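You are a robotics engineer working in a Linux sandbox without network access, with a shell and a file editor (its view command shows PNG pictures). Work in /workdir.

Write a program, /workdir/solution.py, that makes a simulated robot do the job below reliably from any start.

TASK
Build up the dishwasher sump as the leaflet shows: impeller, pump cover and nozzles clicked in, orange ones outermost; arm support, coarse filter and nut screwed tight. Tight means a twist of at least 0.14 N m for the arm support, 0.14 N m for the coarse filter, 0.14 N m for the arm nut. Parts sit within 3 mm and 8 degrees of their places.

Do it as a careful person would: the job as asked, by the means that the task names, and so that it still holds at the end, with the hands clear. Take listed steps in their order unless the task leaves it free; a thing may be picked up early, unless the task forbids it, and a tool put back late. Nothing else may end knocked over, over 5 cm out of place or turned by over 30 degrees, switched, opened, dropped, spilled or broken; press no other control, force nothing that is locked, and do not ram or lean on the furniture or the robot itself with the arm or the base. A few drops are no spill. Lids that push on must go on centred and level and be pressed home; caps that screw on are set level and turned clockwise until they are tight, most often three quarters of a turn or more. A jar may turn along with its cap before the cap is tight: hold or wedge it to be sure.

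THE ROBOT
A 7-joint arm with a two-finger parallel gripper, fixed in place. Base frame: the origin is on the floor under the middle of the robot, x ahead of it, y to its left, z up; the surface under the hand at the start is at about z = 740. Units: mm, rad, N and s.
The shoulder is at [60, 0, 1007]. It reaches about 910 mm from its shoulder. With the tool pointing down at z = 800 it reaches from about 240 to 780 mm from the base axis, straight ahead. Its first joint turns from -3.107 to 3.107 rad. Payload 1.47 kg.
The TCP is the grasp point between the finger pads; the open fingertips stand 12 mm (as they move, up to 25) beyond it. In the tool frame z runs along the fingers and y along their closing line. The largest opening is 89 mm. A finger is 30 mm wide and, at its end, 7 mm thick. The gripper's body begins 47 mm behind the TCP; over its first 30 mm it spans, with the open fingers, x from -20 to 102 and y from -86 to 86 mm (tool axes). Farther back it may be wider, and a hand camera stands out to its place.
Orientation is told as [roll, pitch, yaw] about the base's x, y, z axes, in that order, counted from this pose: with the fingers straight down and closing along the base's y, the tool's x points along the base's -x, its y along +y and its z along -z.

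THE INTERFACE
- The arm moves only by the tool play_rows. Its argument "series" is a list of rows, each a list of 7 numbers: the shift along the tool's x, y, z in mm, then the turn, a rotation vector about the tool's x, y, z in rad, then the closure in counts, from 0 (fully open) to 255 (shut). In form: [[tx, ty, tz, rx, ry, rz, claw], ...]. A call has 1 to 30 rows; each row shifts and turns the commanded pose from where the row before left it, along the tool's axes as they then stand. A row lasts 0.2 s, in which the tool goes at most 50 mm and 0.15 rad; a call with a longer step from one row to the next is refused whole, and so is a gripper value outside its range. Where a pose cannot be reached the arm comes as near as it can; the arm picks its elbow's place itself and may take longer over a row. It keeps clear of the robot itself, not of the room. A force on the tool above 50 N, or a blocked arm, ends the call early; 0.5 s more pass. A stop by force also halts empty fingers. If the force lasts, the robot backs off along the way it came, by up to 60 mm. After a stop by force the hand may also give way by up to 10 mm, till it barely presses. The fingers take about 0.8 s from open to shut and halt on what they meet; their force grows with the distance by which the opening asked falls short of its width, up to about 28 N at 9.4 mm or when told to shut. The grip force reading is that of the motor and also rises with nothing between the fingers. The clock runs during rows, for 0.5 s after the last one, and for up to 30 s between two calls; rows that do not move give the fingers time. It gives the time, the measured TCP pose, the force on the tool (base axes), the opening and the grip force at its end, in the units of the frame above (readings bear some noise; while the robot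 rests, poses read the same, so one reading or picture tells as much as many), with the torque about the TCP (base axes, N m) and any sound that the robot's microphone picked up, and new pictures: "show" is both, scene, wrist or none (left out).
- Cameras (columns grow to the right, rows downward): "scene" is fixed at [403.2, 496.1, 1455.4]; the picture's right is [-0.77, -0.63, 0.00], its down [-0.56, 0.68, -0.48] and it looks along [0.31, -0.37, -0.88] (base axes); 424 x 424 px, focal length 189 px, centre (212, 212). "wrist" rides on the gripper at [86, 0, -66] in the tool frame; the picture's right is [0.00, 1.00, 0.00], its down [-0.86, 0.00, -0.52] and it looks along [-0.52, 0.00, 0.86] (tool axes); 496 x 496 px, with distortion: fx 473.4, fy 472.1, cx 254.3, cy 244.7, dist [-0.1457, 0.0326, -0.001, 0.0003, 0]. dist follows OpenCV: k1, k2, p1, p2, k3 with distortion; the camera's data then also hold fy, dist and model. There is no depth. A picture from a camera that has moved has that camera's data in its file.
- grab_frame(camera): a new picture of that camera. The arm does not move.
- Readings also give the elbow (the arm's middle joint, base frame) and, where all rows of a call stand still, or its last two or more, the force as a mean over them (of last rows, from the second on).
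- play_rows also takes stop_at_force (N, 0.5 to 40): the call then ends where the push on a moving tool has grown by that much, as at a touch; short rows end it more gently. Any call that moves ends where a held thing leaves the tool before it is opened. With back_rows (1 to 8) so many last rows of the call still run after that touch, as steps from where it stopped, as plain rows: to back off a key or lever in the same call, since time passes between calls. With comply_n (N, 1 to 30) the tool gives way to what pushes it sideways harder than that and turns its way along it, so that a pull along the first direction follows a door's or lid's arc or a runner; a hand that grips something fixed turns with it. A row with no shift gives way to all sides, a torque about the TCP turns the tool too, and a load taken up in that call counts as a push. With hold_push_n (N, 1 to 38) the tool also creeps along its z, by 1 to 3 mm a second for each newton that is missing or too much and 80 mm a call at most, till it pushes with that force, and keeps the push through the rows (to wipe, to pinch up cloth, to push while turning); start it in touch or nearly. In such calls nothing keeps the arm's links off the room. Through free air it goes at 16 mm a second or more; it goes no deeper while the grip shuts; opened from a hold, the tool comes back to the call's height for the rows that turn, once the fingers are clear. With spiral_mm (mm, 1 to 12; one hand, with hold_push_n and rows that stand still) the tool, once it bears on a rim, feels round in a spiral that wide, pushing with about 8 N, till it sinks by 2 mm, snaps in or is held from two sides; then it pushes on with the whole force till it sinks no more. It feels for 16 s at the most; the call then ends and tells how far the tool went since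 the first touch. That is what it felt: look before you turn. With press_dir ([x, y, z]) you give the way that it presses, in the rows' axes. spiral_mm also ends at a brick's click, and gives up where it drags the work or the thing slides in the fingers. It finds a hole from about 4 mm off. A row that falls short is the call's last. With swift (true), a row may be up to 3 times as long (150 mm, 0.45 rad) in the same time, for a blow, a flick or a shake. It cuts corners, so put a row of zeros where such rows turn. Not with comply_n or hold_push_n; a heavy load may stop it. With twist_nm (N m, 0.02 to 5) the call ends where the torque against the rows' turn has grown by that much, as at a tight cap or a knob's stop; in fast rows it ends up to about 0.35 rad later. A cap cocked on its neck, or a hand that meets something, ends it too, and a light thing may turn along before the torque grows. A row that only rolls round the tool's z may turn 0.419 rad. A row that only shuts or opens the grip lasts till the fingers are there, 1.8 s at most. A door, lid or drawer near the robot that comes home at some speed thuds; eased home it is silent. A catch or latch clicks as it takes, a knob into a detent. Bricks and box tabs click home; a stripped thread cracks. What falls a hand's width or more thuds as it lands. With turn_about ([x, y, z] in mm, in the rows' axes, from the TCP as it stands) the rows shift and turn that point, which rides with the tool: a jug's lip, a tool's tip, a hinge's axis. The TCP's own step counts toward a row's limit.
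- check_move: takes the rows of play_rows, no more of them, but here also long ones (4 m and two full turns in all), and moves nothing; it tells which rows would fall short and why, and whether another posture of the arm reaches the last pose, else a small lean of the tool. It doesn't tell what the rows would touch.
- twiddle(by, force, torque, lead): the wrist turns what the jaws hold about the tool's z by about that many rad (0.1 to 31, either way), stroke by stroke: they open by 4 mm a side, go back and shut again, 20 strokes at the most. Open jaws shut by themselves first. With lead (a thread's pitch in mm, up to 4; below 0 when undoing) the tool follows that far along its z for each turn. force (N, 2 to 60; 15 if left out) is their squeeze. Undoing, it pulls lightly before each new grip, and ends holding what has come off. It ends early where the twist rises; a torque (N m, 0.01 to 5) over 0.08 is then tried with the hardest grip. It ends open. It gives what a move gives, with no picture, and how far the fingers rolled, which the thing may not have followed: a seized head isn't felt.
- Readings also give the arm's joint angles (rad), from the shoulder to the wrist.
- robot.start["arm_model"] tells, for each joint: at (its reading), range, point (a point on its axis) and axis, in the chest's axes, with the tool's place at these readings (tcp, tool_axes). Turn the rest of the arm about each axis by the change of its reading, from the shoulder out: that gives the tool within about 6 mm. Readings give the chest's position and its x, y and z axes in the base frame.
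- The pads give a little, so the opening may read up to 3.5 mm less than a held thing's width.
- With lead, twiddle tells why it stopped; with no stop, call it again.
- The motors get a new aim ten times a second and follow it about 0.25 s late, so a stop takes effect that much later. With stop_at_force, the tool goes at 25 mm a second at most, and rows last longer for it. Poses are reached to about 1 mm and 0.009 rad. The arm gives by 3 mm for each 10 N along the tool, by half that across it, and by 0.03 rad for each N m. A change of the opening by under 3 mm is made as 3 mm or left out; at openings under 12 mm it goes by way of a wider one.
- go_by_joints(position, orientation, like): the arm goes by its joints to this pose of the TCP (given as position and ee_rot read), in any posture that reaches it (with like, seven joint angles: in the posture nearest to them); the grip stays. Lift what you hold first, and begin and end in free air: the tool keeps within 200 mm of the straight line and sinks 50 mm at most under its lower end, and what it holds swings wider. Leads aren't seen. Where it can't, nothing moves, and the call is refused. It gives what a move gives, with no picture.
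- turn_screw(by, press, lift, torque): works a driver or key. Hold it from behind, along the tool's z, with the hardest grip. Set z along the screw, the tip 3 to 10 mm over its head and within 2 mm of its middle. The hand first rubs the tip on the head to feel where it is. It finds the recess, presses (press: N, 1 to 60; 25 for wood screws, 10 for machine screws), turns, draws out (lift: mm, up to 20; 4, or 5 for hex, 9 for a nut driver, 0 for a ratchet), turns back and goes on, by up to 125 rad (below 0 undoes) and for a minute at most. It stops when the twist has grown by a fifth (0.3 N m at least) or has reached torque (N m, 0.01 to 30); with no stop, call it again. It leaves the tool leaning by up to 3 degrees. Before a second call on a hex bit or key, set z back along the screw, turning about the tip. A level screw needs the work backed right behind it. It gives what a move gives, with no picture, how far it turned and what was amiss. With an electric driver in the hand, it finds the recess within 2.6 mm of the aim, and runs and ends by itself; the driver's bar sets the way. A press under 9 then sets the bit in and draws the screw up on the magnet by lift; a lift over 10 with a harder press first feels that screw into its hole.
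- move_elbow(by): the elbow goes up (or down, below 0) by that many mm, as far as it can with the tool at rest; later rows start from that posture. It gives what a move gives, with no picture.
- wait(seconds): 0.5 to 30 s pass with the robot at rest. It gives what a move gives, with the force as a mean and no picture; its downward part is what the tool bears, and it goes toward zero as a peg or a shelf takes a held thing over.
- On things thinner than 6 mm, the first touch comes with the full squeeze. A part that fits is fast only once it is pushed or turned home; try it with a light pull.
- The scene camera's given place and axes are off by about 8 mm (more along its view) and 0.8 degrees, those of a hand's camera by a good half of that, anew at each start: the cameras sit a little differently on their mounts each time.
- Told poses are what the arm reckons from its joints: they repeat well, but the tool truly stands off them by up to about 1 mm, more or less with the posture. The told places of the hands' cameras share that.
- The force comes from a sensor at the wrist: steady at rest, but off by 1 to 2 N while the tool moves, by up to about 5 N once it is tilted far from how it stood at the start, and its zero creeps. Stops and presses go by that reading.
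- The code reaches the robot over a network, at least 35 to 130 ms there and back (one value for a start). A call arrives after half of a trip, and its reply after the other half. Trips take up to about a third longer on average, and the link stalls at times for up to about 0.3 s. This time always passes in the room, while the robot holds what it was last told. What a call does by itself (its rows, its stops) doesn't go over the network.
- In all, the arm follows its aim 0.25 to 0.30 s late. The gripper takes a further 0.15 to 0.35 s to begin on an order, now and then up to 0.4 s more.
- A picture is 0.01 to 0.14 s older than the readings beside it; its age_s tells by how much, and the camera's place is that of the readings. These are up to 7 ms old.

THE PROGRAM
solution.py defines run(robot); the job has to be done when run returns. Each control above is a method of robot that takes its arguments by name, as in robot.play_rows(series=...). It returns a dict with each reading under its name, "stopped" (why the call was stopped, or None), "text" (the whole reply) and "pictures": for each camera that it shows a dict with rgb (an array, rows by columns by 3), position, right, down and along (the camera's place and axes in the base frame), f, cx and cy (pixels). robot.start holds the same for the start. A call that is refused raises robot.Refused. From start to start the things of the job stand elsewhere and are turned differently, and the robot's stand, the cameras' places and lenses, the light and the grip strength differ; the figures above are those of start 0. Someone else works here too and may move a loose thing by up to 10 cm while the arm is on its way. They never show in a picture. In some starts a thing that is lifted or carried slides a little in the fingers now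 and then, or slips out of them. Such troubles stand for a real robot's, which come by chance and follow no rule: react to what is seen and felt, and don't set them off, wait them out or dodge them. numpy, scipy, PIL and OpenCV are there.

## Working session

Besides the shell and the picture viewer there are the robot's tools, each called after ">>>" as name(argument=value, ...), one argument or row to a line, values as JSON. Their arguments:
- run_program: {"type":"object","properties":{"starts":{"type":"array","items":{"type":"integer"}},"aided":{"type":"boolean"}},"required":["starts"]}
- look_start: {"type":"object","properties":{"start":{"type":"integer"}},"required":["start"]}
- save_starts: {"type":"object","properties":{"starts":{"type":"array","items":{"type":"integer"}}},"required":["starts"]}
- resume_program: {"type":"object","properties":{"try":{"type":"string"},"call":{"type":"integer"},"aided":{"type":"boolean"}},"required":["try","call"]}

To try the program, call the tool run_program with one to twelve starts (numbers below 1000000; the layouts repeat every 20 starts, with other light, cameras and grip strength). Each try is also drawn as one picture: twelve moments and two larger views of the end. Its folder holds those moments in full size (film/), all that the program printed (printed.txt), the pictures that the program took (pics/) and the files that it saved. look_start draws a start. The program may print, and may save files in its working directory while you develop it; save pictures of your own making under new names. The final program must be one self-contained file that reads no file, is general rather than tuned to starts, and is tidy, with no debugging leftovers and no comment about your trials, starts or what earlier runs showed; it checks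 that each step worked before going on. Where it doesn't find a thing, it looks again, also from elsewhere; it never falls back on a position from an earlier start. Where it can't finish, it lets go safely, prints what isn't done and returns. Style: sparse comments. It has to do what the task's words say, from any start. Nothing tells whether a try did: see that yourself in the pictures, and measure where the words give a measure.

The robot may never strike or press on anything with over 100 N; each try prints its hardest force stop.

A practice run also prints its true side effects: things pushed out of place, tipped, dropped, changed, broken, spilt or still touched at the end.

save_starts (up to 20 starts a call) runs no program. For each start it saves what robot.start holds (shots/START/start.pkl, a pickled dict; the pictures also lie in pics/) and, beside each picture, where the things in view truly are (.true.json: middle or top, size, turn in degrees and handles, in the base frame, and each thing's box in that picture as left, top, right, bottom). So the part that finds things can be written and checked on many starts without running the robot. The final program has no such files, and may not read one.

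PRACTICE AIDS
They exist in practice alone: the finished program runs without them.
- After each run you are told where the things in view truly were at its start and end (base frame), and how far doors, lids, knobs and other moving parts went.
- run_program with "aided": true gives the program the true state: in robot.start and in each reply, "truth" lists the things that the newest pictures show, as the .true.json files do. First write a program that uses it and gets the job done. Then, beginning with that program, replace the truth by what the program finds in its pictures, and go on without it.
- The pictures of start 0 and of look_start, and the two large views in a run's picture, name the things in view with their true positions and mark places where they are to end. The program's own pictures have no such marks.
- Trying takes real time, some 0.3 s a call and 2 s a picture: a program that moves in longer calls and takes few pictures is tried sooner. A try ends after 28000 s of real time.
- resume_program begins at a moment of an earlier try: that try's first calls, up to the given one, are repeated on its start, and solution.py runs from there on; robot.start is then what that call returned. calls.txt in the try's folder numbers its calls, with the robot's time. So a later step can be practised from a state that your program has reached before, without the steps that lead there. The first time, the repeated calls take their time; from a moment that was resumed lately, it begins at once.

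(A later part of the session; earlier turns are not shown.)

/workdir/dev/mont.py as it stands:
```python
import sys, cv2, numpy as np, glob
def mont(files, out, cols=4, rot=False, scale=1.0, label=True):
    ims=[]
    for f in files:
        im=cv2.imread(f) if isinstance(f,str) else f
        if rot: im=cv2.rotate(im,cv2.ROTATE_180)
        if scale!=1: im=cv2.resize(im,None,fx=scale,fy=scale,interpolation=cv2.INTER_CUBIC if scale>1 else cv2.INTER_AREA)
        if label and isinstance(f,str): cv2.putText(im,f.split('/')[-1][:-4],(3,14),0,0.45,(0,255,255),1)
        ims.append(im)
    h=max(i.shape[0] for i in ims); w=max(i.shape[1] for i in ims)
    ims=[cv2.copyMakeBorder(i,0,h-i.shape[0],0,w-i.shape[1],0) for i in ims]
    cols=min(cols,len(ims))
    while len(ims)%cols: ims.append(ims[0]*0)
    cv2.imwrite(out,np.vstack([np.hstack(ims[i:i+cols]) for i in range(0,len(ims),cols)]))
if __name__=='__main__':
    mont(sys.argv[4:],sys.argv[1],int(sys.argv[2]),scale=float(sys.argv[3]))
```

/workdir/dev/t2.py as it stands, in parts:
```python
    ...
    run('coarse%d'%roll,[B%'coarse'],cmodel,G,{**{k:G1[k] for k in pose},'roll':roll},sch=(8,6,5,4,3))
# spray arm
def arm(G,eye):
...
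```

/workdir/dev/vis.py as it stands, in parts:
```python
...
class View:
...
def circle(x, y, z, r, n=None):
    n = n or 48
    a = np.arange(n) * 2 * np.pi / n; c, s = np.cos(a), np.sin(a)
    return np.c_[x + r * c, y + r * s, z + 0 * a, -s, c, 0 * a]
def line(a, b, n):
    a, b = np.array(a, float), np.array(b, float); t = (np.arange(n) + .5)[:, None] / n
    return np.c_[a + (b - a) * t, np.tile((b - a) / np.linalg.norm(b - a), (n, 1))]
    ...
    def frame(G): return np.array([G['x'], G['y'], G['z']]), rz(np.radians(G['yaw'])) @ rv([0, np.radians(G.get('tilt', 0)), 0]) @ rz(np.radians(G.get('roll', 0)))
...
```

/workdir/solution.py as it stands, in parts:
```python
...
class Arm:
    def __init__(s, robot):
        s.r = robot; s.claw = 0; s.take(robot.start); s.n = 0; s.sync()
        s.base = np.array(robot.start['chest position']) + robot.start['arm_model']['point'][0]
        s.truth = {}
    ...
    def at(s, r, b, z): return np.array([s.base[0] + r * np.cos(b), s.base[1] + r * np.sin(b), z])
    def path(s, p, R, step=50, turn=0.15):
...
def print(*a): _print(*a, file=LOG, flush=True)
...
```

View /workdir/tmp/a.png

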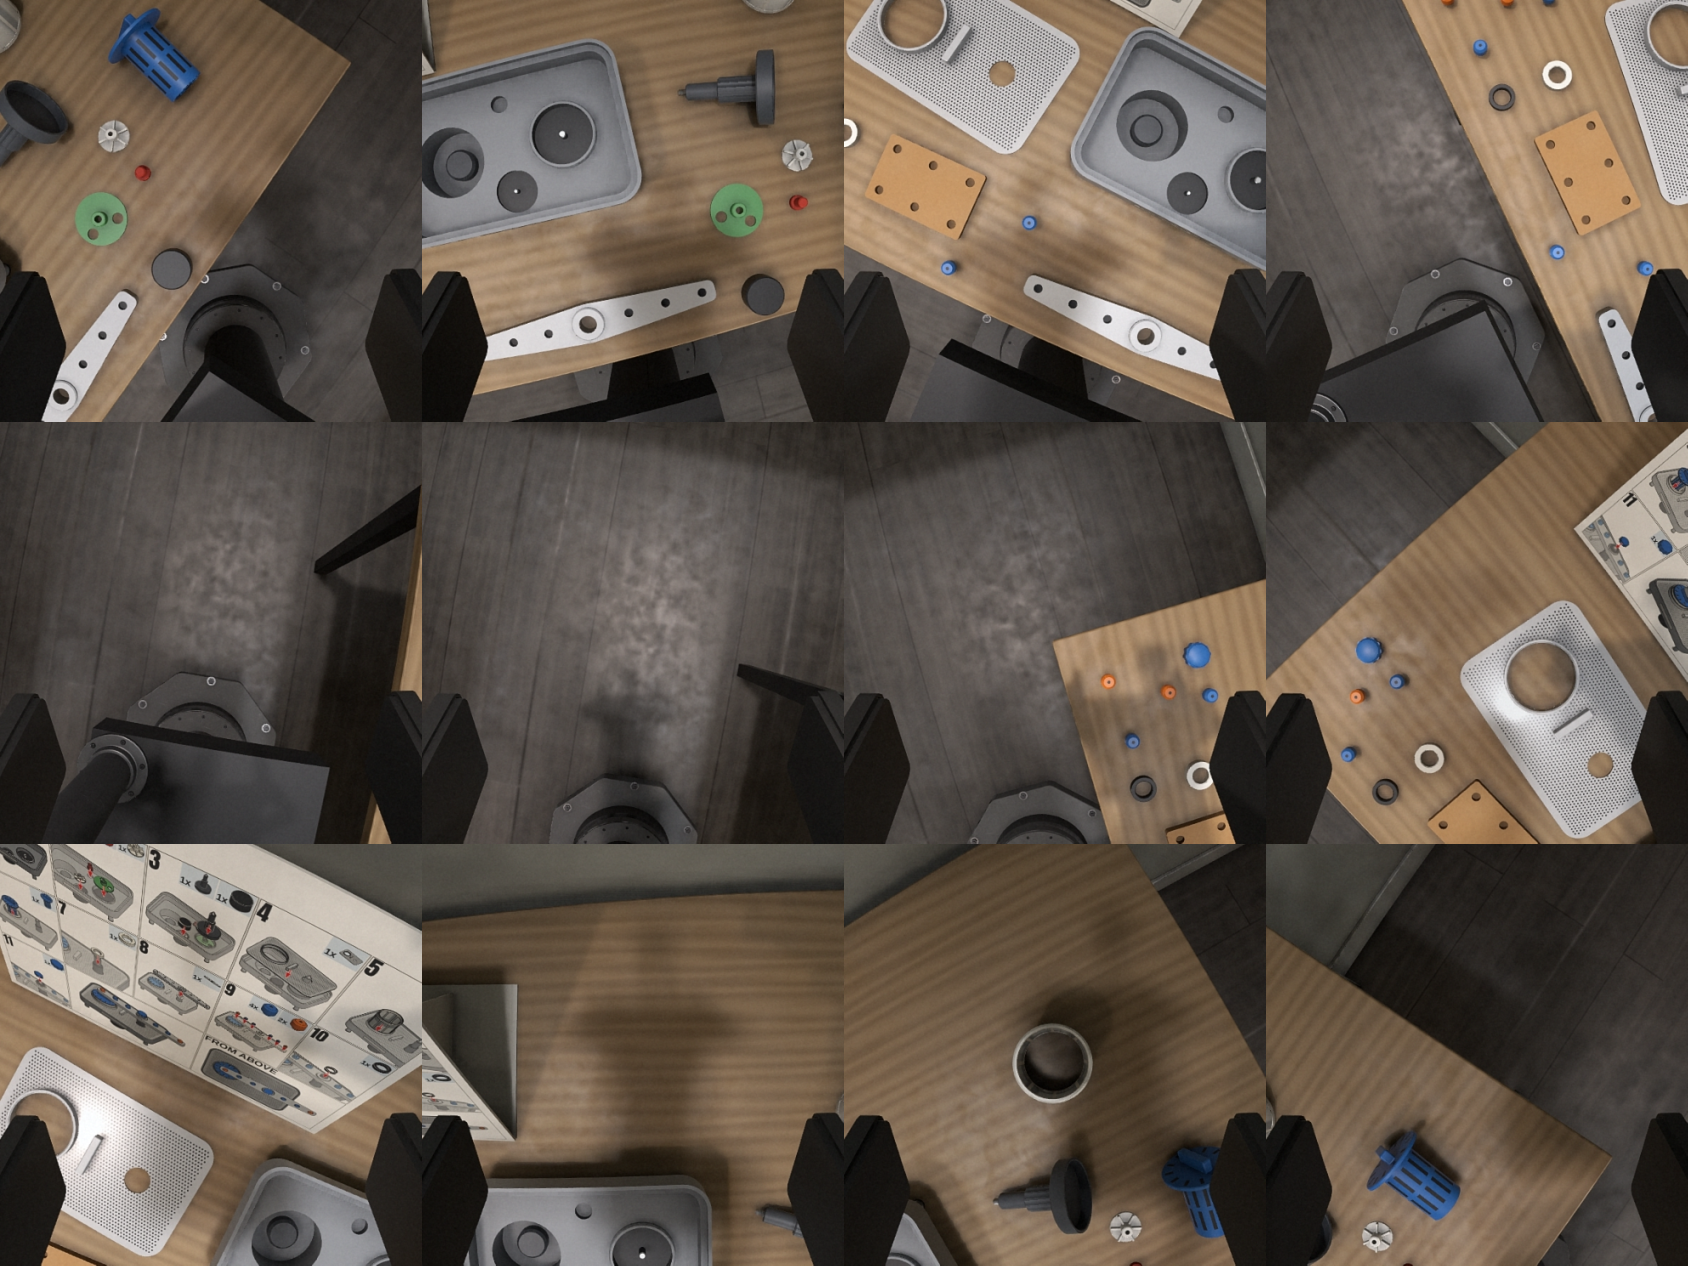

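```bash
mkdir -p /workdir/dev/src; cd /workdir/dev/src
cat > a_base.py <<'E'
"""Builds up the dishwasher sump in the order of its leaflet.

Parts are found by colour and measured by fitting their edges in wrist pictures.
Lengths are in mm, angles in rad.
"""
import itertools

import cv2
import numpy as np
from scipy.spatial import cKDTree
from scipy.spatial.transform import Rotation

TABLE = 740.0
X, Y, Z = np.eye(3)
DOWN = np.diag([-1.0, 1.0, -1.0])
norm = np.linalg.norm


class Trouble(Exception):
    """A step did not work out."""


def turn(vector):
    return cv2.Rodrigues(np.asarray(vector, float))[0]


def rotvec(R):
    return cv2.Rodrigues(np.ascontiguousarray(R))[0].ravel()


def wrap(angle, period=2 * np.pi):
    return (angle + period / 2) % period - period / 2


def flat(angle):
    return np.array([np.cos(angle), np.sin(angle), 0.0])


def bearing(vector):
    return np.arctan2(vector[1], vector[0])


def between(a, b):
    return np.arctan2(norm(np.cross(a, b)), a @ b)


def swing(a, b):
    """The least rotation that takes direction a to direction b."""
    axis = np.cross(a, b)
    return turn(axis / norm(axis) * between(a, b)) if norm(axis) > 1e-9 else np.eye(3)


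def hand(heading, lean=0.0):
    """Tool axes with the camera on the side of heading and the fingers leaning that way."""
    return turn(Z * (heading - np.pi)) @ turn(Y * lean) @ DOWN


class Pose:
    def __init__(self, p=(0, 0, 0), R=np.eye(3)):
        self.p, self.R = np.array(p, float), R

    def __matmul__(self, other):
        return Pose(self.out(other.p), self.R @ other.R)

    def __add__(self, shift):
        return Pose(self.p + shift, self.R)

    def inverse(self):
        return Pose(-self.p @ self.R, self.R.T)

    def out(self, points):
        return points @ self.R.T + self.p

    def into(self, points):
        return (points - self.p) @ self.R

    def turned(self, R, pivot):
        return Pose(R @ (self.p - pivot) + pivot, R @ self.R)

    def back(self, distance):
        return self + -distance * self.R[:, 2]

    @property
    def axis(self):
        return self.R[:, 2]

    @property
    def yaw(self):
        return bearing(self.R[:, 0])
E
cat > b_shapes.py <<'E'
class Sweep:
    """An (r, z) outline swept round a rectangular core; a solid of revolution if there is none."""
    CELL = 0.2

    def __init__(self, outline, at=(0, 0), core=(0, 0), taper=0.0):
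        self.outline = np.array(outline, float)
        self.at, self.core, self.taper = np.array(at, float), np.array(core, float), taper
        self.corner = np.array([0, self.outline[:, 1].min() - 2])
        cells = (self.outline - self.corner) / self.CELL
        mask = np.zeros(cells.max(0).astype(int)[::-1] + 12, np.uint8)
        cv2.fillPoly(mask, [np.round(cells * 16).astype(np.int32)], 1, shift=4)
        self.depth = self.CELL * (cv2.distanceTransform(mask, cv2.DIST_L2, 3)
                                  - cv2.distanceTransform(1 - mask, cv2.DIST_L2, 3))

    def inside(self, points):
        """How deep the points lie in the solid."""
        x, y = np.abs(points[..., 0] - self.at[0]), np.abs(points[..., 1] - self.at[1])
        r = np.hypot(np.maximum(x - self.core[0], 0), np.maximum(y - self.core[1] + self.taper * x, 0))
        rows, columns = self.depth.shape
        return self.depth[np.clip((points[..., 2] - self.corner[1]) / self.CELL + 0.5, 0, rows - 1).astype(int),
                          np.minimum(r / self.CELL + 0.5, columns - 1).astype(int)]

    def loop(self, r, z, step):
        """Points and tangents once round the core."""
        a, b = self.core
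        arc = np.linspace(0, np.pi / 2, 16)
        quarter = np.vstack([[a + r, 0], np.c_[a + r * np.cos(arc), b - self.taper * a + r * np.sin(arc)], [0, b + r]])
        length = np.r_[0, np.cumsum(norm(np.diff(quarter, axis=0), axis=1) + 1e-6)]
        count = max(2, int(length[-1] / step))
        s = (np.arange(count) + 0.5) / count * length[-1]
        here, ahead = (np.c_[np.interp(s + d, length, quarter[:, 0]), np.interp(s + d, length, quarter[:, 1])]
                       for d in (-0.02, 0.02))
        way = (ahead - here) / (norm(ahead - here, axis=1)[:, None] + 1e-9)
        return np.vstack([np.c_[here * sign + self.at, np.full(count, z), way * sign, np.zeros(count)]
                          for sign in itertools.product((1, -1), repeat=2)])

    def sides(self):
        return [(a, b) for a, b in zip(self.outline, np.roll(self.outline, -1, 0)) if a[0] or b[0]]

    def edges(self, step):
        return np.vstack([self.loop(r, z, min(step, r / 2 + self.core.max())) for r, z in self.outline if r > 0])

    def limbs(self, eye, step):
        """The lines along which round walls turn away from the eye."""
        lines = [np.zeros((0, 6))]
        sight = eye[:2] - self.at
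        for (r, z0), (r1, z1) in self.sides():
            if r == r1 and z1 > z0 + 2 and r < norm(sight) and not self.core.any():
                z = np.linspace(z0 + 0.5, z1 - 0.5, int((z1 - z0) / step) + 2)
                for sign in (1, -1):
                    foot = self.at + r * flat(bearing(sight) + sign * np.arccos(r / norm(sight)))[:2]
                    lines.append(np.c_[np.tile(foot, (len(z), 1)), z, np.tile(Z, (len(z), 1))])
        return np.vstack(lines)

    def skin(self, step):
        rings = [self.loop(r, z, step)[:, :3] for a, b in self.sides()
                 for r, z in np.linspace(a, b, int(norm(b - a) / step) + 1, endpoint=False)]
        if self.core.any():
            x, y = np.meshgrid(*(np.linspace(-c, c, int(c / step) + 2) for c in self.core))
            top = np.c_[x.ravel() + self.at[0], y.ravel() + self.at[1], np.full(x.size, self.outline[-1, 1])]
            rings.append(top[np.abs(y.ravel()) <= self.core[1] - self.taper * np.abs(x.ravel())])
        return np.vstack(rings)


def block(r, z0, z1, **where):
    return Sweep([(0, z0), (r, z0), (r, z1), (0, z1)], **where)


class Shape:
    """A main solid, less its holes, with fittings. Its origin is the middle of its underside.

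    tilts: how its axis stands when it rests on the table. period: after what turn it looks the same.
    """

    def __init__(self, colour, main, holes=(), fittings=(), tilts=(0,), period=0.0):
        self.colour, self.main, self.holes, self.fittings = colour, main, holes, fittings
        self.tilts, self.period = np.radians(tilts), period
        size = 2 * (main.core.max() + main.outline[:, 0].max())
        self.step = np.clip(size / 40, 0.8, 3.0)
        self.skin = self.gather(lambda sweep: sweep.skin(np.clip(size / 25, 2.0, 4.5)))
        self.lines = self.gather(lambda sweep: sweep.edges(self.step))
        self.low, self.high = self.skin.min(0), self.skin.max(0)
        self.middle = (self.low + self.high) / 2
        self.radius = norm(self.skin - self.middle, axis=1).max()

    def gather(self, sample):
        points = sample(self.main)
        for hole in self.holes:
            points = points[hole.inside(points) < 0.3]
        return np.vstack([points] + [sample(sweep) for sweep in (*self.holes, *self.fittings)])

    def solid(self, points):
        full = self.main.inside(points) > 0.45
        for hole in self.holes:
            full[full] = hole.inside(points[full]) < -0.3
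        for fitting in self.fittings:
            full |= fitting.inside(points) > 0.45
        return full

    def edges(self, eye):
        return np.vstack([self.lines] + [sweep.limbs(eye, self.step) for sweep in (self.main, *self.fittings)])

    def resting(self, spot, yaw=0.0, tilt=0.0, level=TABLE):
        """Its pose when it rests on a level surface with its middle over the spot."""
        R = turn(Z * yaw) @ turn(Y * tilt)
        return Pose([*(spot[:2] - (R @ self.middle)[:2]), level - (self.skin @ R[2]).min()], R)


NECK, WELL, PUMP, DRAIN = (65, 0), (-70, 0), (0, -50), (0, 52)
JETS = (50, 95, 140)
NOZZLE = [(0, 0), (4.8, 0), (4.8, 7), (8.5, 7), (8.5, 16), (6, 19.3), (1.8, 19.3), (0, 19.3)]
SHAPES = {
    'sump': Shape(
        'grey', Sweep([(0, 38), (30.2, 38), (30.2, 73), (26.1, 73), (26.1, 66), (19.2, 66), (19.2, 42), (0, 42)],
                      core=(109.8, 59.8)),
        holes=[block(40.75, 4.4, 42, at=WELL), block(23.8, 36.2, 42, at=PUMP), block(9.85, 34.2, 42, at=DRAIN),
               block(33.8, 36.2, 42, at=NECK)],
        fittings=[Sweep([(33.8, 36.2), (36.6, 36.2), (36.6, 50), (33.8, 50)], at=NECK),
                  Sweep([(40.75, 0), (44, 0), (44, 40), (40.75, 40)], at=WELL),
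                  Sweep([(0, 4.4), (19, 4.4), (19, 15), (16, 18), (0, 18)], at=WELL),
                  block(4, 36.2, 49, at=NECK), block(2.5, 36.2, 47, at=PUMP)], period=2 * np.pi),
    'diverter disc': Shape(
        'green', Sweep([(4.4, 0), (32.5, 0), (32.5, 4), (9, 4), (9, 16), (4.4, 16)]),
        holes=[block(6.9, 0, 4, at=21 * flat(a)[:2]) for a in (0, 2 * np.pi / 3)], period=2 * np.pi),
    'check valve': Shape(
        'red', Sweep([(0, 0), (9.3, 0), (9.3, 7), (6, 7), (6, 22.3), (4.5, 23.8), (0, 23.8)]), tilts=(0, 102)),
    'impeller': Shape('white', Sweep([(2.8, 0), (19.5, 0), (19.5, 2.5), (7, 2.5), (7, 18), (2.8, 18)])),
    'pump cover': Shape('dark', Sweep([(0, 0), (23.4, 0), (23.4, 23.5), (21.9, 25), (0, 25)])),
    'arm support': Shape(
        'dark', Sweep([(0, 14), (38.5, 14), (38.5, 0), (42, 0), (42, 18), (15, 18), (15, 62.3), (10, 62.3),
                       (10, 100.8), (8.5, 102.3), (4, 102.3), (4, 113), (0, 113)]), tilts=(0, 110.8)),
    'filter screen': Shape(
        'white', block(25, 0, 3, core=(110, 60)),
        holes=[block(16.3, 0, 3, at=NECK), block(40.75, 0, 3, at=WELL)],
        fittings=[Sweep([(40.75, 0), (45, 0), (45, 14), (40.75, 14)], at=WELL), block(1, 3, 17, core=(4, 25))],
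        period=2 * np.pi),
    'fine filter': Shape(
        'white', Sweep([(36, 0), (39, 0), (39, 76), (40, 76), (40, 86), (36, 86)]), tilts=(0, 90)),
    'coarse filter': Shape(
        'blue', Sweep([(0, 82.4), (21.5, 82.4), (21.5, 0), (24, 0), (24, 82.4), (41, 82.4), (41, 85.7), (0, 85.7)]),
        fittings=[block(1, 85.7, 101, core=(21, 4.5))], tilts=(0, 78), period=np.pi),
    'bearing ring': Shape('white', Sweep([(10.4, 0), (18, 0), (18, 10), (11.4, 10), (10.4, 9)])),
    'spray arm': Shape(
        'white', block(6, 0, 16, core=(150, 18), taper=0.074),
        holes=[block(10.4, 0, 16)] + [block(5.15, 8.5, 16, at=(side * r, 0)) for r in JETS for side in (1, -1)],
        fittings=[Sweep([(10.4, 16), (19, 16), (19, 20), (10.4, 20)])], period=np.pi),
    'blue nozzle': Shape('blue', Sweep(NOZZLE), tilts=(0, 90)),
    'orange nozzle': Shape('orange', Sweep(NOZZLE), tilts=(0, 90)),
    'thrust washer': Shape('dark', Sweep([(10.5, 0), (16, 0), (16, 8), (11.3, 8), (10.5, 7.2)])),
    'arm nut': Shape('blue', Sweep([(0, 0), (15.3, 0), (15.3, 12.3), (13, 15.3), (0, 15.3)])),
    'nozzle holder': Shape('tan', block(1, 0, 10, core=(64, 41.5)), period=np.pi),
}


class Body:
    """A thing in the room; it moves along with its carrier, if it has one."""

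    def __init__(self, name, pose):
        self.name, self.shape = name, SHAPES[name]
        self.carrier, self.local = None, pose

    @property
    def pose(self):
        return self.carrier.pose @ self.local if self.carrier else self.local

    @pose.setter
    def pose(self, pose):
        self.local = self.carrier.pose.inverse() @ pose if self.carrier else pose

    @property
    def middle(self):
        return self.pose.out(self.shape.middle)

    def ride(self, carrier):
        pose, self.carrier = self.pose, carrier
        self.pose = pose

    def skin(self):
        return self.pose.out(self.shape.skin)
E
cat > c_arm.py <<'E'
OPEN = 88.8
CAMERA = Pose([86.5, 0, -65.7], np.array([[0, 1, 0], [-0.856, 0, -0.517], [-0.517, 0, 0.856]]).T)


def fingertip(width):
    """How far the fingertips stand beyond the TCP."""
    return np.sqrt(55 ** 2 - (width / 2 - 9) ** 2) - 30


def hand_boxes(width):
    """Boxes (least corner, greatest corner) round the hand's half with y > 0: three of a finger, then the body."""
    half, tip = width / 2, fingertip(width)
    return np.array([[[-15, half, tip - 38], [15, half + 7, tip]],
                     [[-11, half + 4, tip - 40], [11, half + 13, tip - 16]],
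                     [[-15, half + 2, tip - 56], [15, half + 20, tip - 37]],
                     [[-17, min(half + 2, 16), -100], [17, half + 41, tip - 50]],
                     [[-20, -1, -77], [20, 50, -47]],
                     [[-40, -1, -170], [40, 52, -77]],
                     [[0, -1, -105], [112, 45, -47]]])


class Chain:
    """The arm's kinematics, used to choose postures with the elbow up."""
    WRIST = 247
    FOLD = 2.72

    def __init__(self, start):
        model = start['arm_model']
        chest = Pose(start['chest position'], np.array(start['chest axes'], float).T)
        self.zero, self.limits = np.array(model['at']), np.array(model['range']) + [0.08, -0.08]
        self.points = chest.out(np.array(model['point'], float))
        axes = np.array(model['axis']) @ chest.R.T
        self.axes = axes / norm(axes, axis=1)[:, None]
        self.tool = chest @ Pose(model['tcp'], Rotation.from_matrix(np.array(model['tool_axes']).T).as_matrix())
        self.base = self.points[0] * [1, 1, 0]

    def forward(self, q):
        """The tool's pose, and each joint's axis and place."""
        R, shift, axes, points = np.eye(3), np.zeros(3), np.empty((7, 3)), np.empty((7, 3))
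        for i in range(7):
            axes[i], points[i] = R @ self.axes[i], R @ self.points[i] + shift
            R = R @ turn(self.axes[i] * (q[i] - self.zero[i]))
            shift = points[i] - R @ self.points[i]
        return Pose(shift, R) @ self.tool, axes, points

    def solve(self, pose, near=None):
        """Joint angles for the pose, or None."""
        wrist = pose.back(self.WRIST).p - self.points[1]
        if not 170 < norm(wrist) < 725:
            return None
        if near is None:
            far = np.clip((norm(wrist[:2]) - 250) / 450, 0, 1)
            roll = bearing(wrist) - bearing(swing(pose.axis, -Z) @ pose.R[:, 0])
            near = [bearing(wrist), 1.3 * far - 0.6, 0, 2.6 - 1.5 * far, 0, 1.1, wrap(roll)]
        q = np.array(near, float)
        for i in range(45):
            tool, axes, points = self.forward(q)
            error = np.r_[(pose.p - tool.p) / 300, rotvec(pose.R @ tool.R.T)]
            J = np.r_[np.cross(axes, tool.p - points).T / 300, axes.T]
            inverse = J.T @ np.linalg.inv(J @ J.T + 1e-3 * np.eye(6))
            pull = -q * [0, 0, 0.5, 0, 0.08, 0, 0] * (i < 25)
            step = inverse @ error + pull - inverse @ (J @ pull)
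            q += step * min(1, 0.4 / (np.abs(step).max() + 1e-9))
            if np.abs(step).max() < 2e-3:
                break
        q[6] = wrap(q[6])
        free = np.all((q > self.limits[:, 0]) & (q < self.limits[:, 1])) and 0.45 < q[3] < self.FOLD
        return q if free and norm(error) < 3e-3 else None


class Arm:
    """Moves the robot and keeps track of the measured and the commanded pose."""

    def __init__(self, robot):
        self.robot, self.chain = robot, Chain(robot.start)
        self.read(robot.start)
        self.aim, self.claw = self.pose, 0

    def read(self, reply):
        self.pose = Pose(reply['position'], Rotation.from_euler('xyz', reply['ee_rot']).as_matrix() @ DOWN)
        self.q, self.width = np.array(reply['joint angles']), reply['width']
        self.force = np.array(reply.get('mean force', reply['force']))
        trace(self, reply)  #dev
        return reply

    def call(self, control, **arguments):
        note_call(control, arguments)  #dev
        try:
            return self.read(getattr(self.robot, control)(**arguments))
        except self.robot.Refused as refusal:
            raise Trouble(f'the robot refused a move ({refusal})') from None

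    def play(self, steps, rest=0, **options):
        """Plays steps (shift and turn in tool axes), then so many rows at rest."""
        rows = [[*map(float, step), self.claw] for step in [*steps, *np.zeros((rest, 6))]]
        for first in range(0, len(rows), 30):
            reply = self.call('play_rows', series=rows[first:first + 30], **options)
            for row in rows[first:first + 30]:
                self.aim = self.aim @ Pose(row[:3], turn(row[3:6]))
            if reply['stopped'] or norm(self.aim.p - self.pose.p) > 3 or 'hold_push_n' in options:
                self.aim = self.pose
                break
        return reply

    def move(self, goal, step=30.0, rest=2, **options):
        """Goes in a straight line."""
        shift, spin = goal.p - self.aim.p, rotvec(self.aim.R.T @ goal.R)
        count = int(max(norm(shift) / step, norm(spin) / 0.12)) + 1
        steps = [np.r_[shift @ self.aim.R @ turn(spin * i / count), spin] / count for i in range(count)]
        return self.play(steps, rest, **options)

    def jump(self, goal, q):
        reply = self.call('go_by_joints', position=goal.p.tolist(), like=q.tolist(),
                          orientation=Rotation.from_matrix(goal.R @ DOWN).as_euler('xyz').tolist())
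        self.aim = goal if norm(goal.p - self.pose.p) < 3 else self.pose
        return reply

    def grip(self, width):
        self.claw = int(np.clip(round((OPEN - width) / 0.35), 0, 255)) if width > 0 else 255
        return self.play([], 1)
E
cat > d_vision.py <<'E'
def slide(direction, spread):
    return np.r_[direction * spread, 0, 0, 0]


def spin(axis, spread):
    return np.r_[0, 0, 0, axis * spread]


def through_box(start, rays, low, high):
    """Where rays enter and leave a box."""
    rays = np.where(np.abs(rays) < 1e-9, 1e-9, rays)
    a, b = (low - start) / rays, (high - start) / rays
    return np.minimum(a, b).max(-1), np.maximum(a, b).min(-1)


class View:
    """A wrist picture, with the hand as it stood."""

    def __init__(self, picture, tool, width, eye):
        self.rgb, self.tool, self.width, self.eye = picture['rgb'], tool, width, eye
        axes = np.array([picture['right'], picture['down'], picture['along']]).T
        self.told = Pose(picture['position'], Rotation.from_matrix(axes).as_matrix())
        self.focal = np.array([picture['f'], picture.get('fy', picture['f'])])
        self.centre = np.array([picture['cx'], picture['cy']])
        self.dist = np.array(picture.get('dist', np.zeros(5)), float)
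        self.size = np.array(self.rgb.shape[1::-1])
        root = np.sqrt(cv2.GaussianBlur(self.rgb.astype(np.float32), (0, 0), 0.6) + 4)
        light = root.mean(2)
        self.tones = np.dstack([light, root[..., 0] - root[..., 2], 1.5 * (root[..., 1] - light)])
        self.fields = {}

    @property
    def camera(self):
        return self.told @ self.eye.mount

    def project(self, points, camera=None):
        local = (camera or self.camera).into(points)
        depth = np.maximum(local[..., 2], 1.0)
        x, y = local[..., 0] / depth, local[..., 1] / depth
        k1, k2, p1, p2, k3 = self.dist
        r2 = np.minimum(x * x + y * y, 1.0)
        gain = 1 + r2 * (k1 + r2 * (k2 + r2 * k3)) + 2 * p1 * y + 2 * p2 * x
        return np.stack([x * gain + p2 * r2, y * gain + p1 * r2], -1) * self.focal + self.centre

    def rays(self, pixels):
        ideal = cv2.undistortPoints(((pixels - self.centre) / self.focal).reshape(-1, 1, 2), np.eye(3), self.dist)
        return np.c_[ideal[:, 0], np.ones(len(ideal))] @ self.camera.R.T

    def ground(self, pixels, level):
        rays, eye = self.rays(pixels), self.camera.p
        return eye + rays * ((level - eye[2]) / np.minimum(rays[:, 2:], -0.05))

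    def shows(self, points, margin=4):
        """Which points are in the picture and not behind a finger."""
        pixels = self.project(points)
        shown = np.all((pixels > margin) & (pixels < self.size - 1 - margin), axis=1)
        start, end = self.tool.into(points), self.tool.into(self.camera.p)
        mirror = np.where(start[:, 1:2] < 0, [1, -1, 1], 1)
        for low, high in hand_boxes(self.width)[:4]:
            enter, leave = through_box(start * mirror, (end - start) * mirror, low - 0.7, high + 0.7)
            shown &= (enter > leave) | (leave < 0)
        return shown

    def field(self, blur):
        """Edge directions as doubled angles, blurred."""
        if blur not in self.fields:
            dx, dy = (cv2.Sobel(self.tones, cv2.CV_32F, i, 1 - i, scale=1 / 8) for i in (1, 0))
            along, across = (dx * dx - dy * dy).sum(2), 2 * (dx * dy).sum(2)
            field = np.dstack([along, across]) / (np.hypot(along, across) + 0.04)[..., None]
            self.fields[blur] = cv2.GaussianBlur(field, (0, 0), blur)
        return self.fields[blur]

    def nearest_edges(self, pixels, normals, spread):
        """The offset along each normal to the likeliest edge, and its strength."""
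        reach = np.ceil(2 * spread) + 1.5
        t = np.arange(-reach, reach + 0.01, 0.5)
        grid = pixels[:, None] + normals[:, None] * t[:, None]
        side = normals[:, None, ::-1] * [1, -1]
        profile = sum(cv2.remap(self.tones, (grid + k * side).astype(np.float32), None, cv2.INTER_LINEAR,
                                borderMode=cv2.BORDER_REPLICATE) for k in (-1, 0, 1)) / 3
        slope = norm(profile[:, 2:] - profile[:, :-2], axis=2)
        before, peak, after, t = slope[:, :-2], slope[:, 1:-1], slope[:, 2:], t[2:-2]
        offset = t + 0.25 * (before - after) / np.minimum(before - 2 * peak + after, -1e-6)
        merit = ((peak >= before) & (peak > after)) * np.sqrt(peak) * np.exp(-0.5 * (t / spread) ** 2)
        best = np.arange(len(pixels)), merit.argmax(1)
        found = merit[best] > 0
        return offset[best] * found, peak[best] * found


class Eye:
    """Measures bodies by their edges."""
    MARCH = np.linspace(0, 1, 44) ** 1.5

    def __init__(self):
        self.mount = Pose()
        self.bodies = []

    def unhidden(self, points, view, blockers):
        shown = view.shows(points)
        eye = view.camera.p
        for shape, pose in blockers:
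            index = np.flatnonzero(shown)
            start = pose.into(points[index])
            rays = pose.into(eye) - start
            rays /= norm(rays, axis=1)[:, None]
            enter, leave = through_box(start, rays, shape.low, shape.high)
            enter = np.maximum(enter, 0.8)
            met = enter < leave
            if met.any():
                t = enter[met, None] + (leave - enter)[met, None] * self.MARCH
                shown[index[met]] = ~shape.solid(start[met, None] + rays[met, None] * t[..., None]).any(1)
        return shown

    def outline(self, body, pose, view, most=700):
        """The body's edges that the view should show, in the body's frame."""
        edges = body.shape.edges(pose.into(view.camera.p))
        edges = edges[view.shows(pose.out(edges[:, :3]))]
        edges = edges[np.random.default_rng(0).permutation(len(edges))[:2 * most]]
        blockers = [(body.shape, pose)] + [(other.shape, other.pose) for other in self.bodies if other is not body]
        return edges[self.unhidden(pose.out(edges[:, :3]), view, blockers)][:most]

    @staticmethod
    def image(edges, pose, view):
        points = pose.out(edges[:, :3])
        pixels = view.project(points)
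        way = view.project(points + 0.3 * edges[:, 3:] @ pose.R.T) - pixels
        return points, pixels, way[:, ::-1] * [1, -1] / (norm(way, axis=1)[:, None] + 1e-9)

    @staticmethod
    def moved(body, pose, move):
        return pose.turned(turn(move[3:]), pose.out(body.shape.middle)) + move[:3]

    def search(self, body, pose, view, moves, keep=3):
        """The best poses on a grid that spans the moves, both ways, and the grid's pitch in pixels."""
        edges = self.outline(body, pose, view, 160)
        if len(edges) < 12:
            return [pose], 2.0
        pixels = view.project(pose.out(edges[:, :3]))
        spans = np.array([10 * norm(view.project(self.moved(body, pose, 0.1 * move).out(edges[:, :3])) - pixels,
                                    axis=1).mean() for move in moves])
        blur = next((b for b in (1, 1.5, 2, 3, 4) if np.prod(2 * spans // (1.6 * b) + 1) < 6000), 6)
        ticks = [np.linspace(-1, 1, 2 * int(span / (1.6 * blur) + 0.5) + 1) * (span > 0.8 * blur) for span in spans]
        grid = np.array(list(itertools.product(*ticks))) @ moves
        field, scores = view.field(blur), np.zeros(len(grid))
        turns, group = np.unique(grid[:, 3:], axis=0, return_inverse=True)
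        for i, vector in enumerate(turns):
            members = np.flatnonzero(group.ravel() == i)
            points, _, normals = self.image(edges, self.moved(body, pose, np.r_[0, 0, 0, vector]), view)
            doubled = np.c_[normals[:, 0] ** 2 - normals[:, 1] ** 2, 2 * normals[:, 0] * normals[:, 1]]
            for chunk in np.array_split(members, len(members) // 2000 + 1):
                where = view.project(points + grid[chunk, None, :3]).astype(np.float32)
                scores[chunk] = (cv2.remap(field, where, None, cv2.INTER_LINEAR) * doubled).sum((1, 2))
        scores = scores.reshape([len(t) for t in ticks])
        peaks = np.flatnonzero(scores == maximum_filter(scores, 3))
        peaks = peaks[np.argsort(-scores.ravel()[peaks])][:keep]
        peaks = [i for i in peaks if scores.flat[i] >= 0.7 * scores.max()] or peaks[:1]
        return [self.moved(body, pose, grid[i]) for i in peaks], 1.2 * blur

    def refine(self, body, pose, views, moves, spread, calibrate=False):
        """Fits the pose along the moves, and the camera's mount if asked; gives the pose and the share of edges met."""
        count, unknown = len(moves), len(moves) + 6 * calibrate
        nudges = np.diag([5, 5, 5, 0.01, 0.01, 0.01])
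        total, outlines, met = np.zeros(unknown), None, []
        for i, sigma in enumerate(np.r_[np.geomspace(spread, 1, 3 + int(spread)), 1, 0.8]):
            if outlines is None or i % 3 == 2:
                outlines = [self.outline(body, pose, view) for view in views]
            H, g, met = 4 * np.eye(unknown), -4 * total, []
            for view, edges in zip(views, outlines):
                if len(edges) < 12:
                    continue
                points, pixels, normals = self.image(edges, pose, view)
                offset, strength = view.nearest_edges(pixels, normals, sigma)
                shifted = [view.project(self.moved(body, pose, 0.01 * move).out(edges[:, :3])) for move in moves]
                shifted += [view.project(points, view.camera @ Pose(0.01 * n[:3], turn(0.01 * n[3:])))
                            for n in nudges[:6 * calibrate]]
                J = 100 * ((np.array(shifted) - pixels) * normals).sum(2)
                weight = np.minimum(strength / 0.3, 1) ** 2 / (1 + (2 * offset / sigma) ** 2)
                H += J * weight @ J.T
                g += J @ (weight * offset)
                met.append(np.clip(strength / 0.15 - 0.6, 0, 1) * np.exp(-0.5 * (offset / 0.8) ** 2))
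            step = np.linalg.solve(H, g)
            total += step
            pose = self.moved(body, pose, step[:count] @ moves)
            if calibrate:
                nudge = step[count:] @ nudges
                self.mount = self.mount @ Pose(nudge[:3], turn(nudge[3:]))
        return pose, np.concatenate(met).mean() if met else 0.0

    def fit(self, body, views, moves, pose=None, fine=()):
        """The pose within the moves that suits the views best, and the share of edges met there."""
        starts, spread = self.search(body, pose or body.pose, views[0], np.array(moves))
        fits = [self.refine(body, start, views, np.array([*moves, *fine]), spread) for start in starts]
        return max(fits, key=lambda fit: fit[1])
E
sed -i 's/^from scipy.spatial import cKDTree/from scipy.ndimage import maximum_filter\nfrom scipy.spatial import cKDTree/' a_base.py
cat > ../hooks.py <<'E'
import pickle, os, time as _time
_LOG = None
_CALLS = [0]
_T = [0.0]
np.set_printoptions(suppress=True, precision=2, linewidth=200)
def log(*a):
    global _LOG
    if _LOG is None: _LOG = open('log.txt', 'w')
    print('[%d %.0f]' % (_CALLS[0], _T[0]), *a, file=_LOG, flush=True)
_LAST = [None]
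def note_call(control, arguments):
    _LAST[0] = (control, {k: (len(v) if k == 'series' else v) for k, v in arguments.items() if k not in ('like', 'orientation', 'position')})
def trace(arm, reply):
    _T[0] = reply['t']
    if _LAST[0] is None: return
    _CALLS[0] += 1
    known = ('stopped', 'text', 't', 'position', 'ee_rot', 'force', 'mean force', 'ft_torque', 'width', 'grasp_force', 'joint angles', 'elbow', "joints allow a turn about the tool's z of", 'pictures', 'chest position', 'chest axes', 'truth')
    extra = {k: v for k, v in reply.items() if k not in known}
    log('   .', _LAST[0][0][:5], _LAST[0][1], 'p', reply['position'], 'F', arm.force, 'T', reply['ft_torque'], 'w', reply['width'], 'STOP %s' % reply['stopped'] if reply['stopped'] else '', extra or '')
def save_view(name, reply, arm):
    pickle.dump(dict(pic=reply['pictures']['wrist'], p=arm.pose.p, R=arm.pose.R, q=arm.q, width=arm.width, truth=reply.get('truth')), open(name + '.pkl', 'wb'))
def overlay(eye, body, pose, view, zoom=2, crop=True):
    im = cv2.resize((255 * (view.rgb[..., ::-1] / 255.) ** .7).astype(np.uint8), None, fx=zoom, fy=zoom, interpolation=cv2.INTER_CUBIC)
    edges = eye.outline(body, pose, view)
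    if len(edges) < 3: return im
    _, px, n = eye.image(edges, pose, view); off, st = view.nearest_edges(px, n, 1.0)
    for u, d, s in zip(px, off, st): cv2.circle(im, tuple(np.round((u + .5) * zoom - .5).astype(int)), 1, (0, 255, 0) if abs(d) < .8 and s > .17 else (0, 0, 255), -1)
    if crop:
        lo, hi = (np.maximum(px.min(0) - 15, 0) * zoom).astype(int), ((px.max(0) + 15) * zoom).astype(int)
        im = im[lo[1]:hi[1], lo[0]:hi[0]]
    return im
E
cat > ../build.py <<'E'
import sys, glob, re
def source(final=False, extra=None):
    parts = [open(f).read().rstrip('\n') for f in sorted(glob.glob('/workdir/dev/src/*.py'))]
    if not final: parts.insert(1, open('/workdir/dev/hooks.py').read())
    if extra: parts.append(open(extra).read())
    s = '\n\n\n'.join(parts) + '\n'
    if final: s = ''.join(l for l in s.splitlines(True) if not l.rstrip().endswith('#dev'))
    return s
if __name__ == '__main__':
    final = '--final' in sys.argv; a = [x for x in sys.argv[1:] if x != '--final']
    open('/workdir/solution.py', 'w').write(source(final, a[0] if a else None))
    open('/workdir/dev/sol.py', 'w').write(source(False))
    compile(open('/workdir/solution.py').read(), 'solution.py', 'exec')
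E
cd /workdir; python3 dev/build.py; cat > dev/off.py <<'E'
import sys, glob, json, time; sys.path.insert(0, '/workdir/dev')
import build; open('/workdir/dev/sol.py', 'w').write(build.source())
from sol import *
import sol
from mont import mont
def load(f, eye):
    d = pickle.load(open(f, 'rb')); v = View(d['pic'], Pose(d['p'], d['R']), d['width'], eye); v.d = d; return v
def fitsize(im, s):
    f = s / max(im.shape[:2]); return cv2.resize(im, None, fx=f, fy=f, interpolation=cv2.INTER_AREA if f < 1 else cv2.INTER_CUBIC)
E
cat > dev/t3.py <<'E'
from off import *
eye = Eye(); _, m = pickle.load(open('/workdir/tmp/sump1.pkl', 'rb'))
sump = Body('sump', Pose([520, 26, 740], turn(Z * np.radians(-91))))
V = [load(f, eye) for f in sorted(glob.glob('/workdir/runs/006_start1/sump_?.pkl'))]
t = time.time(); pose, s = eye.fit(sump, V[:1], [slide(X, 15), slide(Y, 15), spin(Z, 0.1)]); print(pose.p, np.degrees(pose.yaw), s, time.time() - t)
pose, s = eye.refine(sump, pose, V, np.array([slide(X, 15), slide(Y, 15), spin(Z, 0.1)]), 12, True); print(pose.p, np.degrees(pose.yaw), s, eye.mount.p, rotvec(eye.mount.R) * 200, m, time.time() - t)
ims = [fitsize(overlay(eye, sump, pose, V[0]), 400)]
A = '/workdir/runs/006_start1/%s_?.pkl'; B = '/workdir/runs/007_start1/%s_?.pkl'
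for name, pat, xy, yaw, tilt in [('check valve', A % 'valve', (368, -286), 0, 0), ('diverter disc', A % 'disc', (379, -210), 97, 0), ('impeller', A % 'imp', (424, -302), 0, 0), ('pump cover', B % 'cover', (273, -213), 0, 0),
    ('blue nozzle', B % 'nozzle', (361, 180), 0, 0), ('bearing ring', B % 'ring', (365, 439), 0, 0), ('thrust washer', B % 'washer', (293, 442), 0, 0), ('arm nut', B % 'nut', (400, 585), 0, 0), ('fine filter', B % 'fine', (648, -330), 0, 0),
    ('arm support', B % 'support', (520, -229), 73, 110.8), ('coarse filter', B % 'coarse', (429, -405), -9, 78), ('spray arm', B % 'arm', (295, -2), -90, 0), ('filter screen', B % 'screen', (522, 352), -98, 0)]:
    sh = SHAPES[name]; b = Body(name, sh.resting(np.array(xy) + [3, -4], np.radians(yaw + 3), np.radians(tilt)))
    out = []; t = time.time()
    for f in sorted(glob.glob(pat)):
        v = load(f, eye); pose, s = eye.fit(b, [v], [slide(X, 10), slide(Y, 10)] + ([spin(Z, 0.15)] if tilt or sh.period else []))
        out.append('%.1f,%.1f(%.2f)' % (*(pose.out(sh.middle)[:2] - xy), s))
    print(name, ' '.join(out), '%.2fs' % ((time.time() - t) / len(out)), len(sh.skin), len(sh.lines))
    ims.append(fitsize(overlay(eye, b, pose, v, 4), 400))
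mont(ims, '/workdir/tmp/a.png', 5, scale=0.85)
E
cd dev; python3 t3.py
```

```text
[521.78  29.43 740.  ] -92.20602122591205 0.5269793277620873 0.12046670913696289
[517.66  28.27 740.  ] -92.62314544786608 0.7981457183738254 [1.14 5.63 1.89] [ 0.76 -0.19  1.58] [0.63 5.55 2.17 0.76 0.08 1.62] 0.8922739028930664
check valve -0.1,-0.7(0.96) 0.2,-0.5(0.78) 0.5,-0.9(0.76) 0.4,-0.2(0.75) 0.9,-1.2(0.74) 0.4,-0.2(0.81) 0.1,-0.4(0.79) 0.04s 412 264
diverter disc 0.0,-1.6(0.92) 0.3,-1.4(0.89) 0.6,-1.3(0.87) 0.6,-1.1(0.86) 0.7,-1.3(0.88) 0.5,-0.9(0.86) -0.0,-1.4(0.87) 0.06s 1460 440
impeller 0.1,-1.3(0.87) 0.4,-1.1(0.78) 0.9,-1.3(0.76) 0.6,-0.8(0.68) 1.0,-1.2(0.70) 0.3,-1.0(0.68) 0.3,-1.0(0.72) 0.04s 976 368
pump cover 0.3,-0.6(0.81) 0.6,-0.6(0.82) 0.7,-0.3(0.67) 0.1,0.1(0.78) -0.4,-0.7(0.71) 0.04s 1796 364
blue nozzle 1.6,-0.9(0.96) 1.6,-0.2(0.88) 1.7,0.1(0.80) 1.1,0.1(0.86) 1.0,0.4(0.82) 1.3,-0.2(0.87) 1.5,-1.1(0.80) 0.04s 336 256
bearing ring 1.9,-0.7(0.83) 1.7,-0.4(0.78) 1.5,0.1(0.76) 1.2,0.0(0.75) 1.0,-0.1(0.79) 1.3,-0.4(0.80) 2.1,-1.0(0.72) 0.04s 876 468
thrust washer 1.3,0.2(0.85) 1.6,0.5(0.63) 0.9,1.1(0.68) 0.7,1.1(0.67) 0.4,0.6(0.67) 1.0,0.6(0.73) 1.4,0.4(0.70) 0.04s 644 496
arm nut 1.6,-0.7(0.63) 1.4,-0.4(0.61) 1.4,-0.2(0.56) 0.8,-0.7(0.54) 0.4,-0.5(0.59) 1.6,-0.6(0.60) 2.0,-0.9(0.62) 0.04s 752 340
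fine filter 0.1,-1.4(0.86) 0.5,-1.2(0.58) 0.7,-1.1(0.52) 0.2,-1.1(0.56) 0.7,-1.4(0.66) -0.4,-1.6(0.54) 0.04s 4256 712
arm support 0.9,-1.4(0.59) 1.8,-1.7(0.55) 1.4,-1.5(0.57) 0.8,-1.2(0.61) 1.1,-0.4(0.65) 0.4,-2.8(0.48) -0.2,-1.0(0.54) 0.07s 2516 664
coarse filter -0.5,-1.1(0.56) 0.0,-1.2(0.66) 0.1,-0.9(0.65) 0.2,-0.7(0.69) 0.3,-1.0(0.81) -0.7,-1.0(0.71) -1.4,-1.7(0.71) 0.07s 3620 624
spray arm 1.5,-0.4(0.80) 1.6,-0.3(0.76) 1.5,0.1(0.82) 0.9,0.1(0.86) 1.4,-0.6(0.79) 0.07s 1782 736
filter screen 1.4,0.0(0.81) 1.2,-0.1(0.83) 0.9,0.3(0.87) 1.4,0.2(0.82) 1.4,0.3(0.85) 1.2,0.1(0.84) 1.9,-0.1(0.86) 0.07s 4028 1216
```

View /workdir/tmp/a.png

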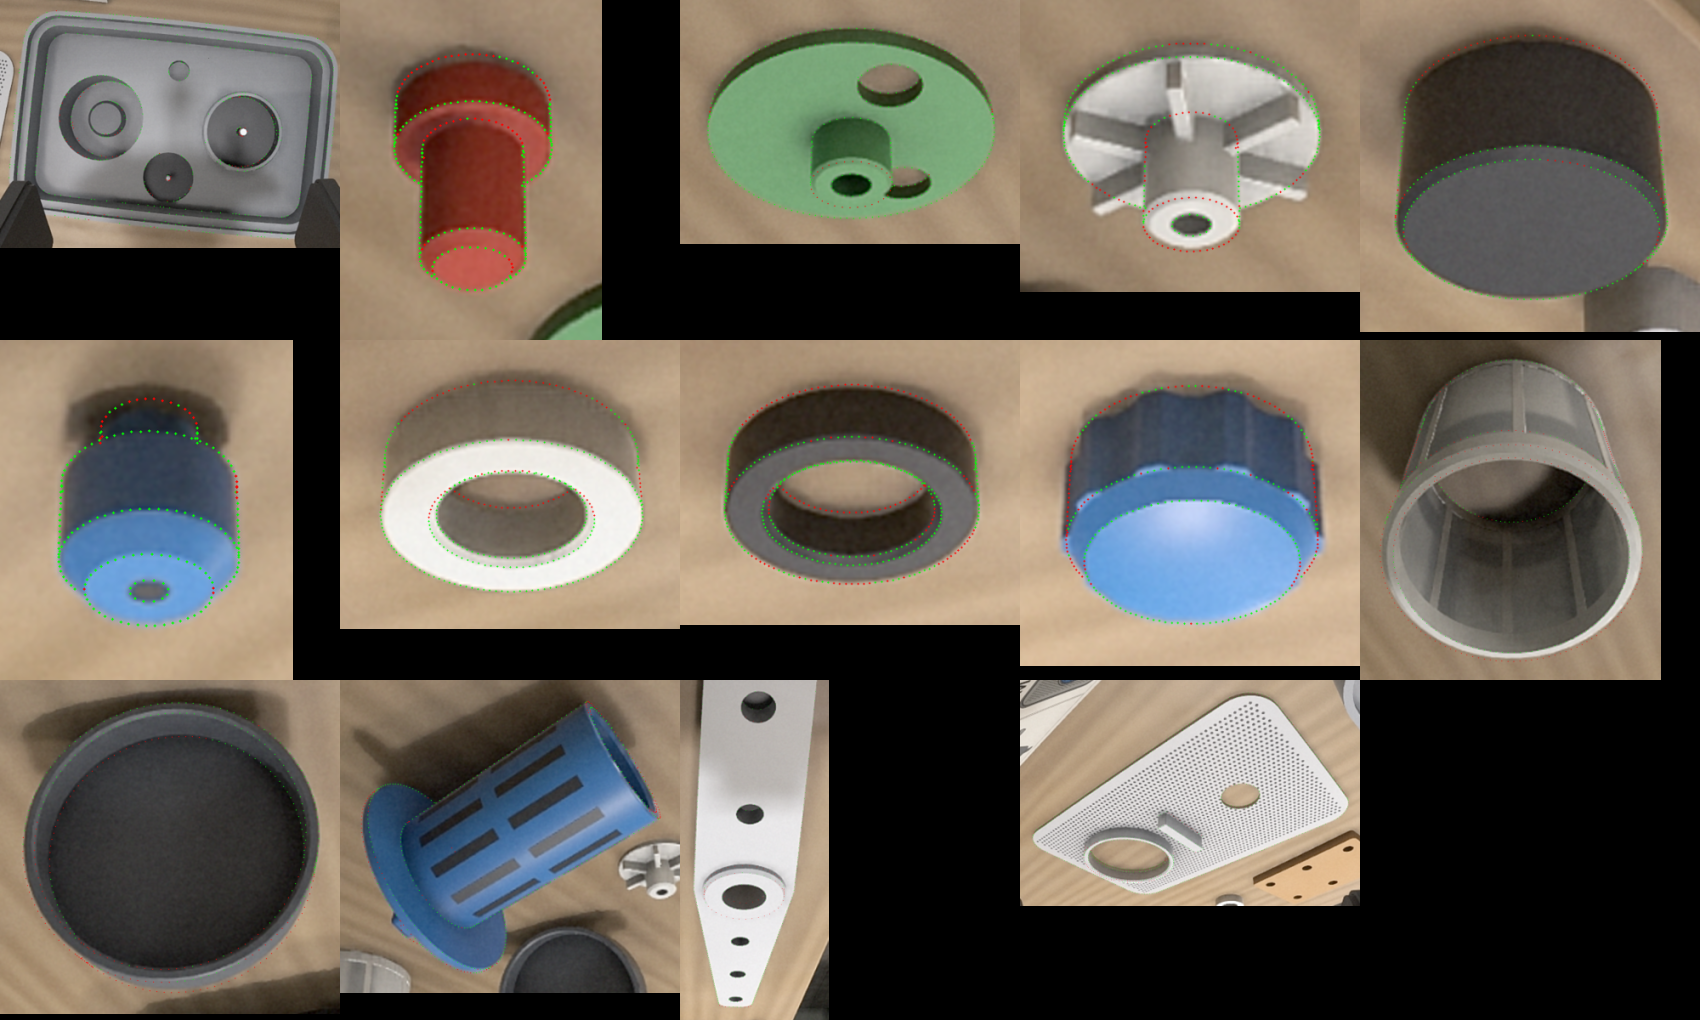

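```bash
cd /workdir; python3 - <<'E'
p='dev/src/b_shapes.py'; s=open(p).read()
s=s.replace("(9, 4), (9, 16), (4.4, 16)]","(9, 4), (9, 15), (8, 16), (4.4, 16)]")
s=s.replace("    'impeller': Shape('white', Sweep([(2.8, 0), (19.5, 0), (19.5, 2.5), (7, 2.5), (7, 18), (2.8, 18)])),","    'impeller': Shape(\n        'white', Sweep([(2.8, 0), (19.5, 0), (19.5, 2.5), (7, 2.5), (7, 17), (6, 18), (2.8, 18)])),")
s=s.replace("""        self.low, self.high = self.skin.min(0), self.skin.max(0)
        self.middle = (self.low + self.high) / 2
""","""        self.low, self.high = self.skin.min(0) - 0.5, self.skin.max(0) + 0.5
        self.height = self.skin[:, 2].max()
        self.middle = Z * self.height / 2
""")
open(p,'w').write(s)
E
cat > dev/x_collect.py <<'E'
def run(robot):
    import json
    arm = Arm(robot); ch = arm.chain; truth = {}
    def snap(name):
        r = arm.play([], 1, show='wrist'); save_view(name, r, arm)
        for t in r.get('truth') or []: truth[(t['name'], tuple(t['centre']))] = t
    def go(pose):
        q = ch.solve(pose)
        if q is None: log('noik', pose.p); return False
        try: arm.jump(pose, q)
        except Trouble as t: log(t, pose.p, q); return False
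        return True
    log('start', arm.pose.p, arm.q)
    arm.move(arm.pose + Z * max(0, 1120 - arm.pose.p[2]), 45)
    n = 0
    for r, bs in ((370, (100, 62, 24, -14, -52)), (690, (-56, -30, -4, 22, 48, 74, 100))):
        for b in np.radians(bs):
            R = hand(b, 0.543)
            if go(Pose(ch.base + r * flat(b) + Z * (TABLE + 490) - R @ CAMERA.p, R)): snap('v%02d' % n)
            n += 1
    c = np.array([t for t in truth.values() if t['name'] == 'dishwasher sump'][0]['centre']) * [1, 1, 0]
    b = bearing(c - ch.base); c = ch.base + flat(b) * min(norm(c - ch.base), 600)
    n = 0
    go(Pose(c + Z * 1060, hand(b)))
    for z, hs in ((990, (-1.6, 0, 1.6)), (900, (2.4, 0.8, -0.8, -2.4))):
        for h in hs:
            if go(Pose(c + Z * z, hand(b + h))): snap('c%02d' % n)
            n += 1
    json.dump(list(truth.values()), open('truth.json', 'w'))
E
python3 dev/build.py dev/x_collect.py
```

```text
(no output)
```

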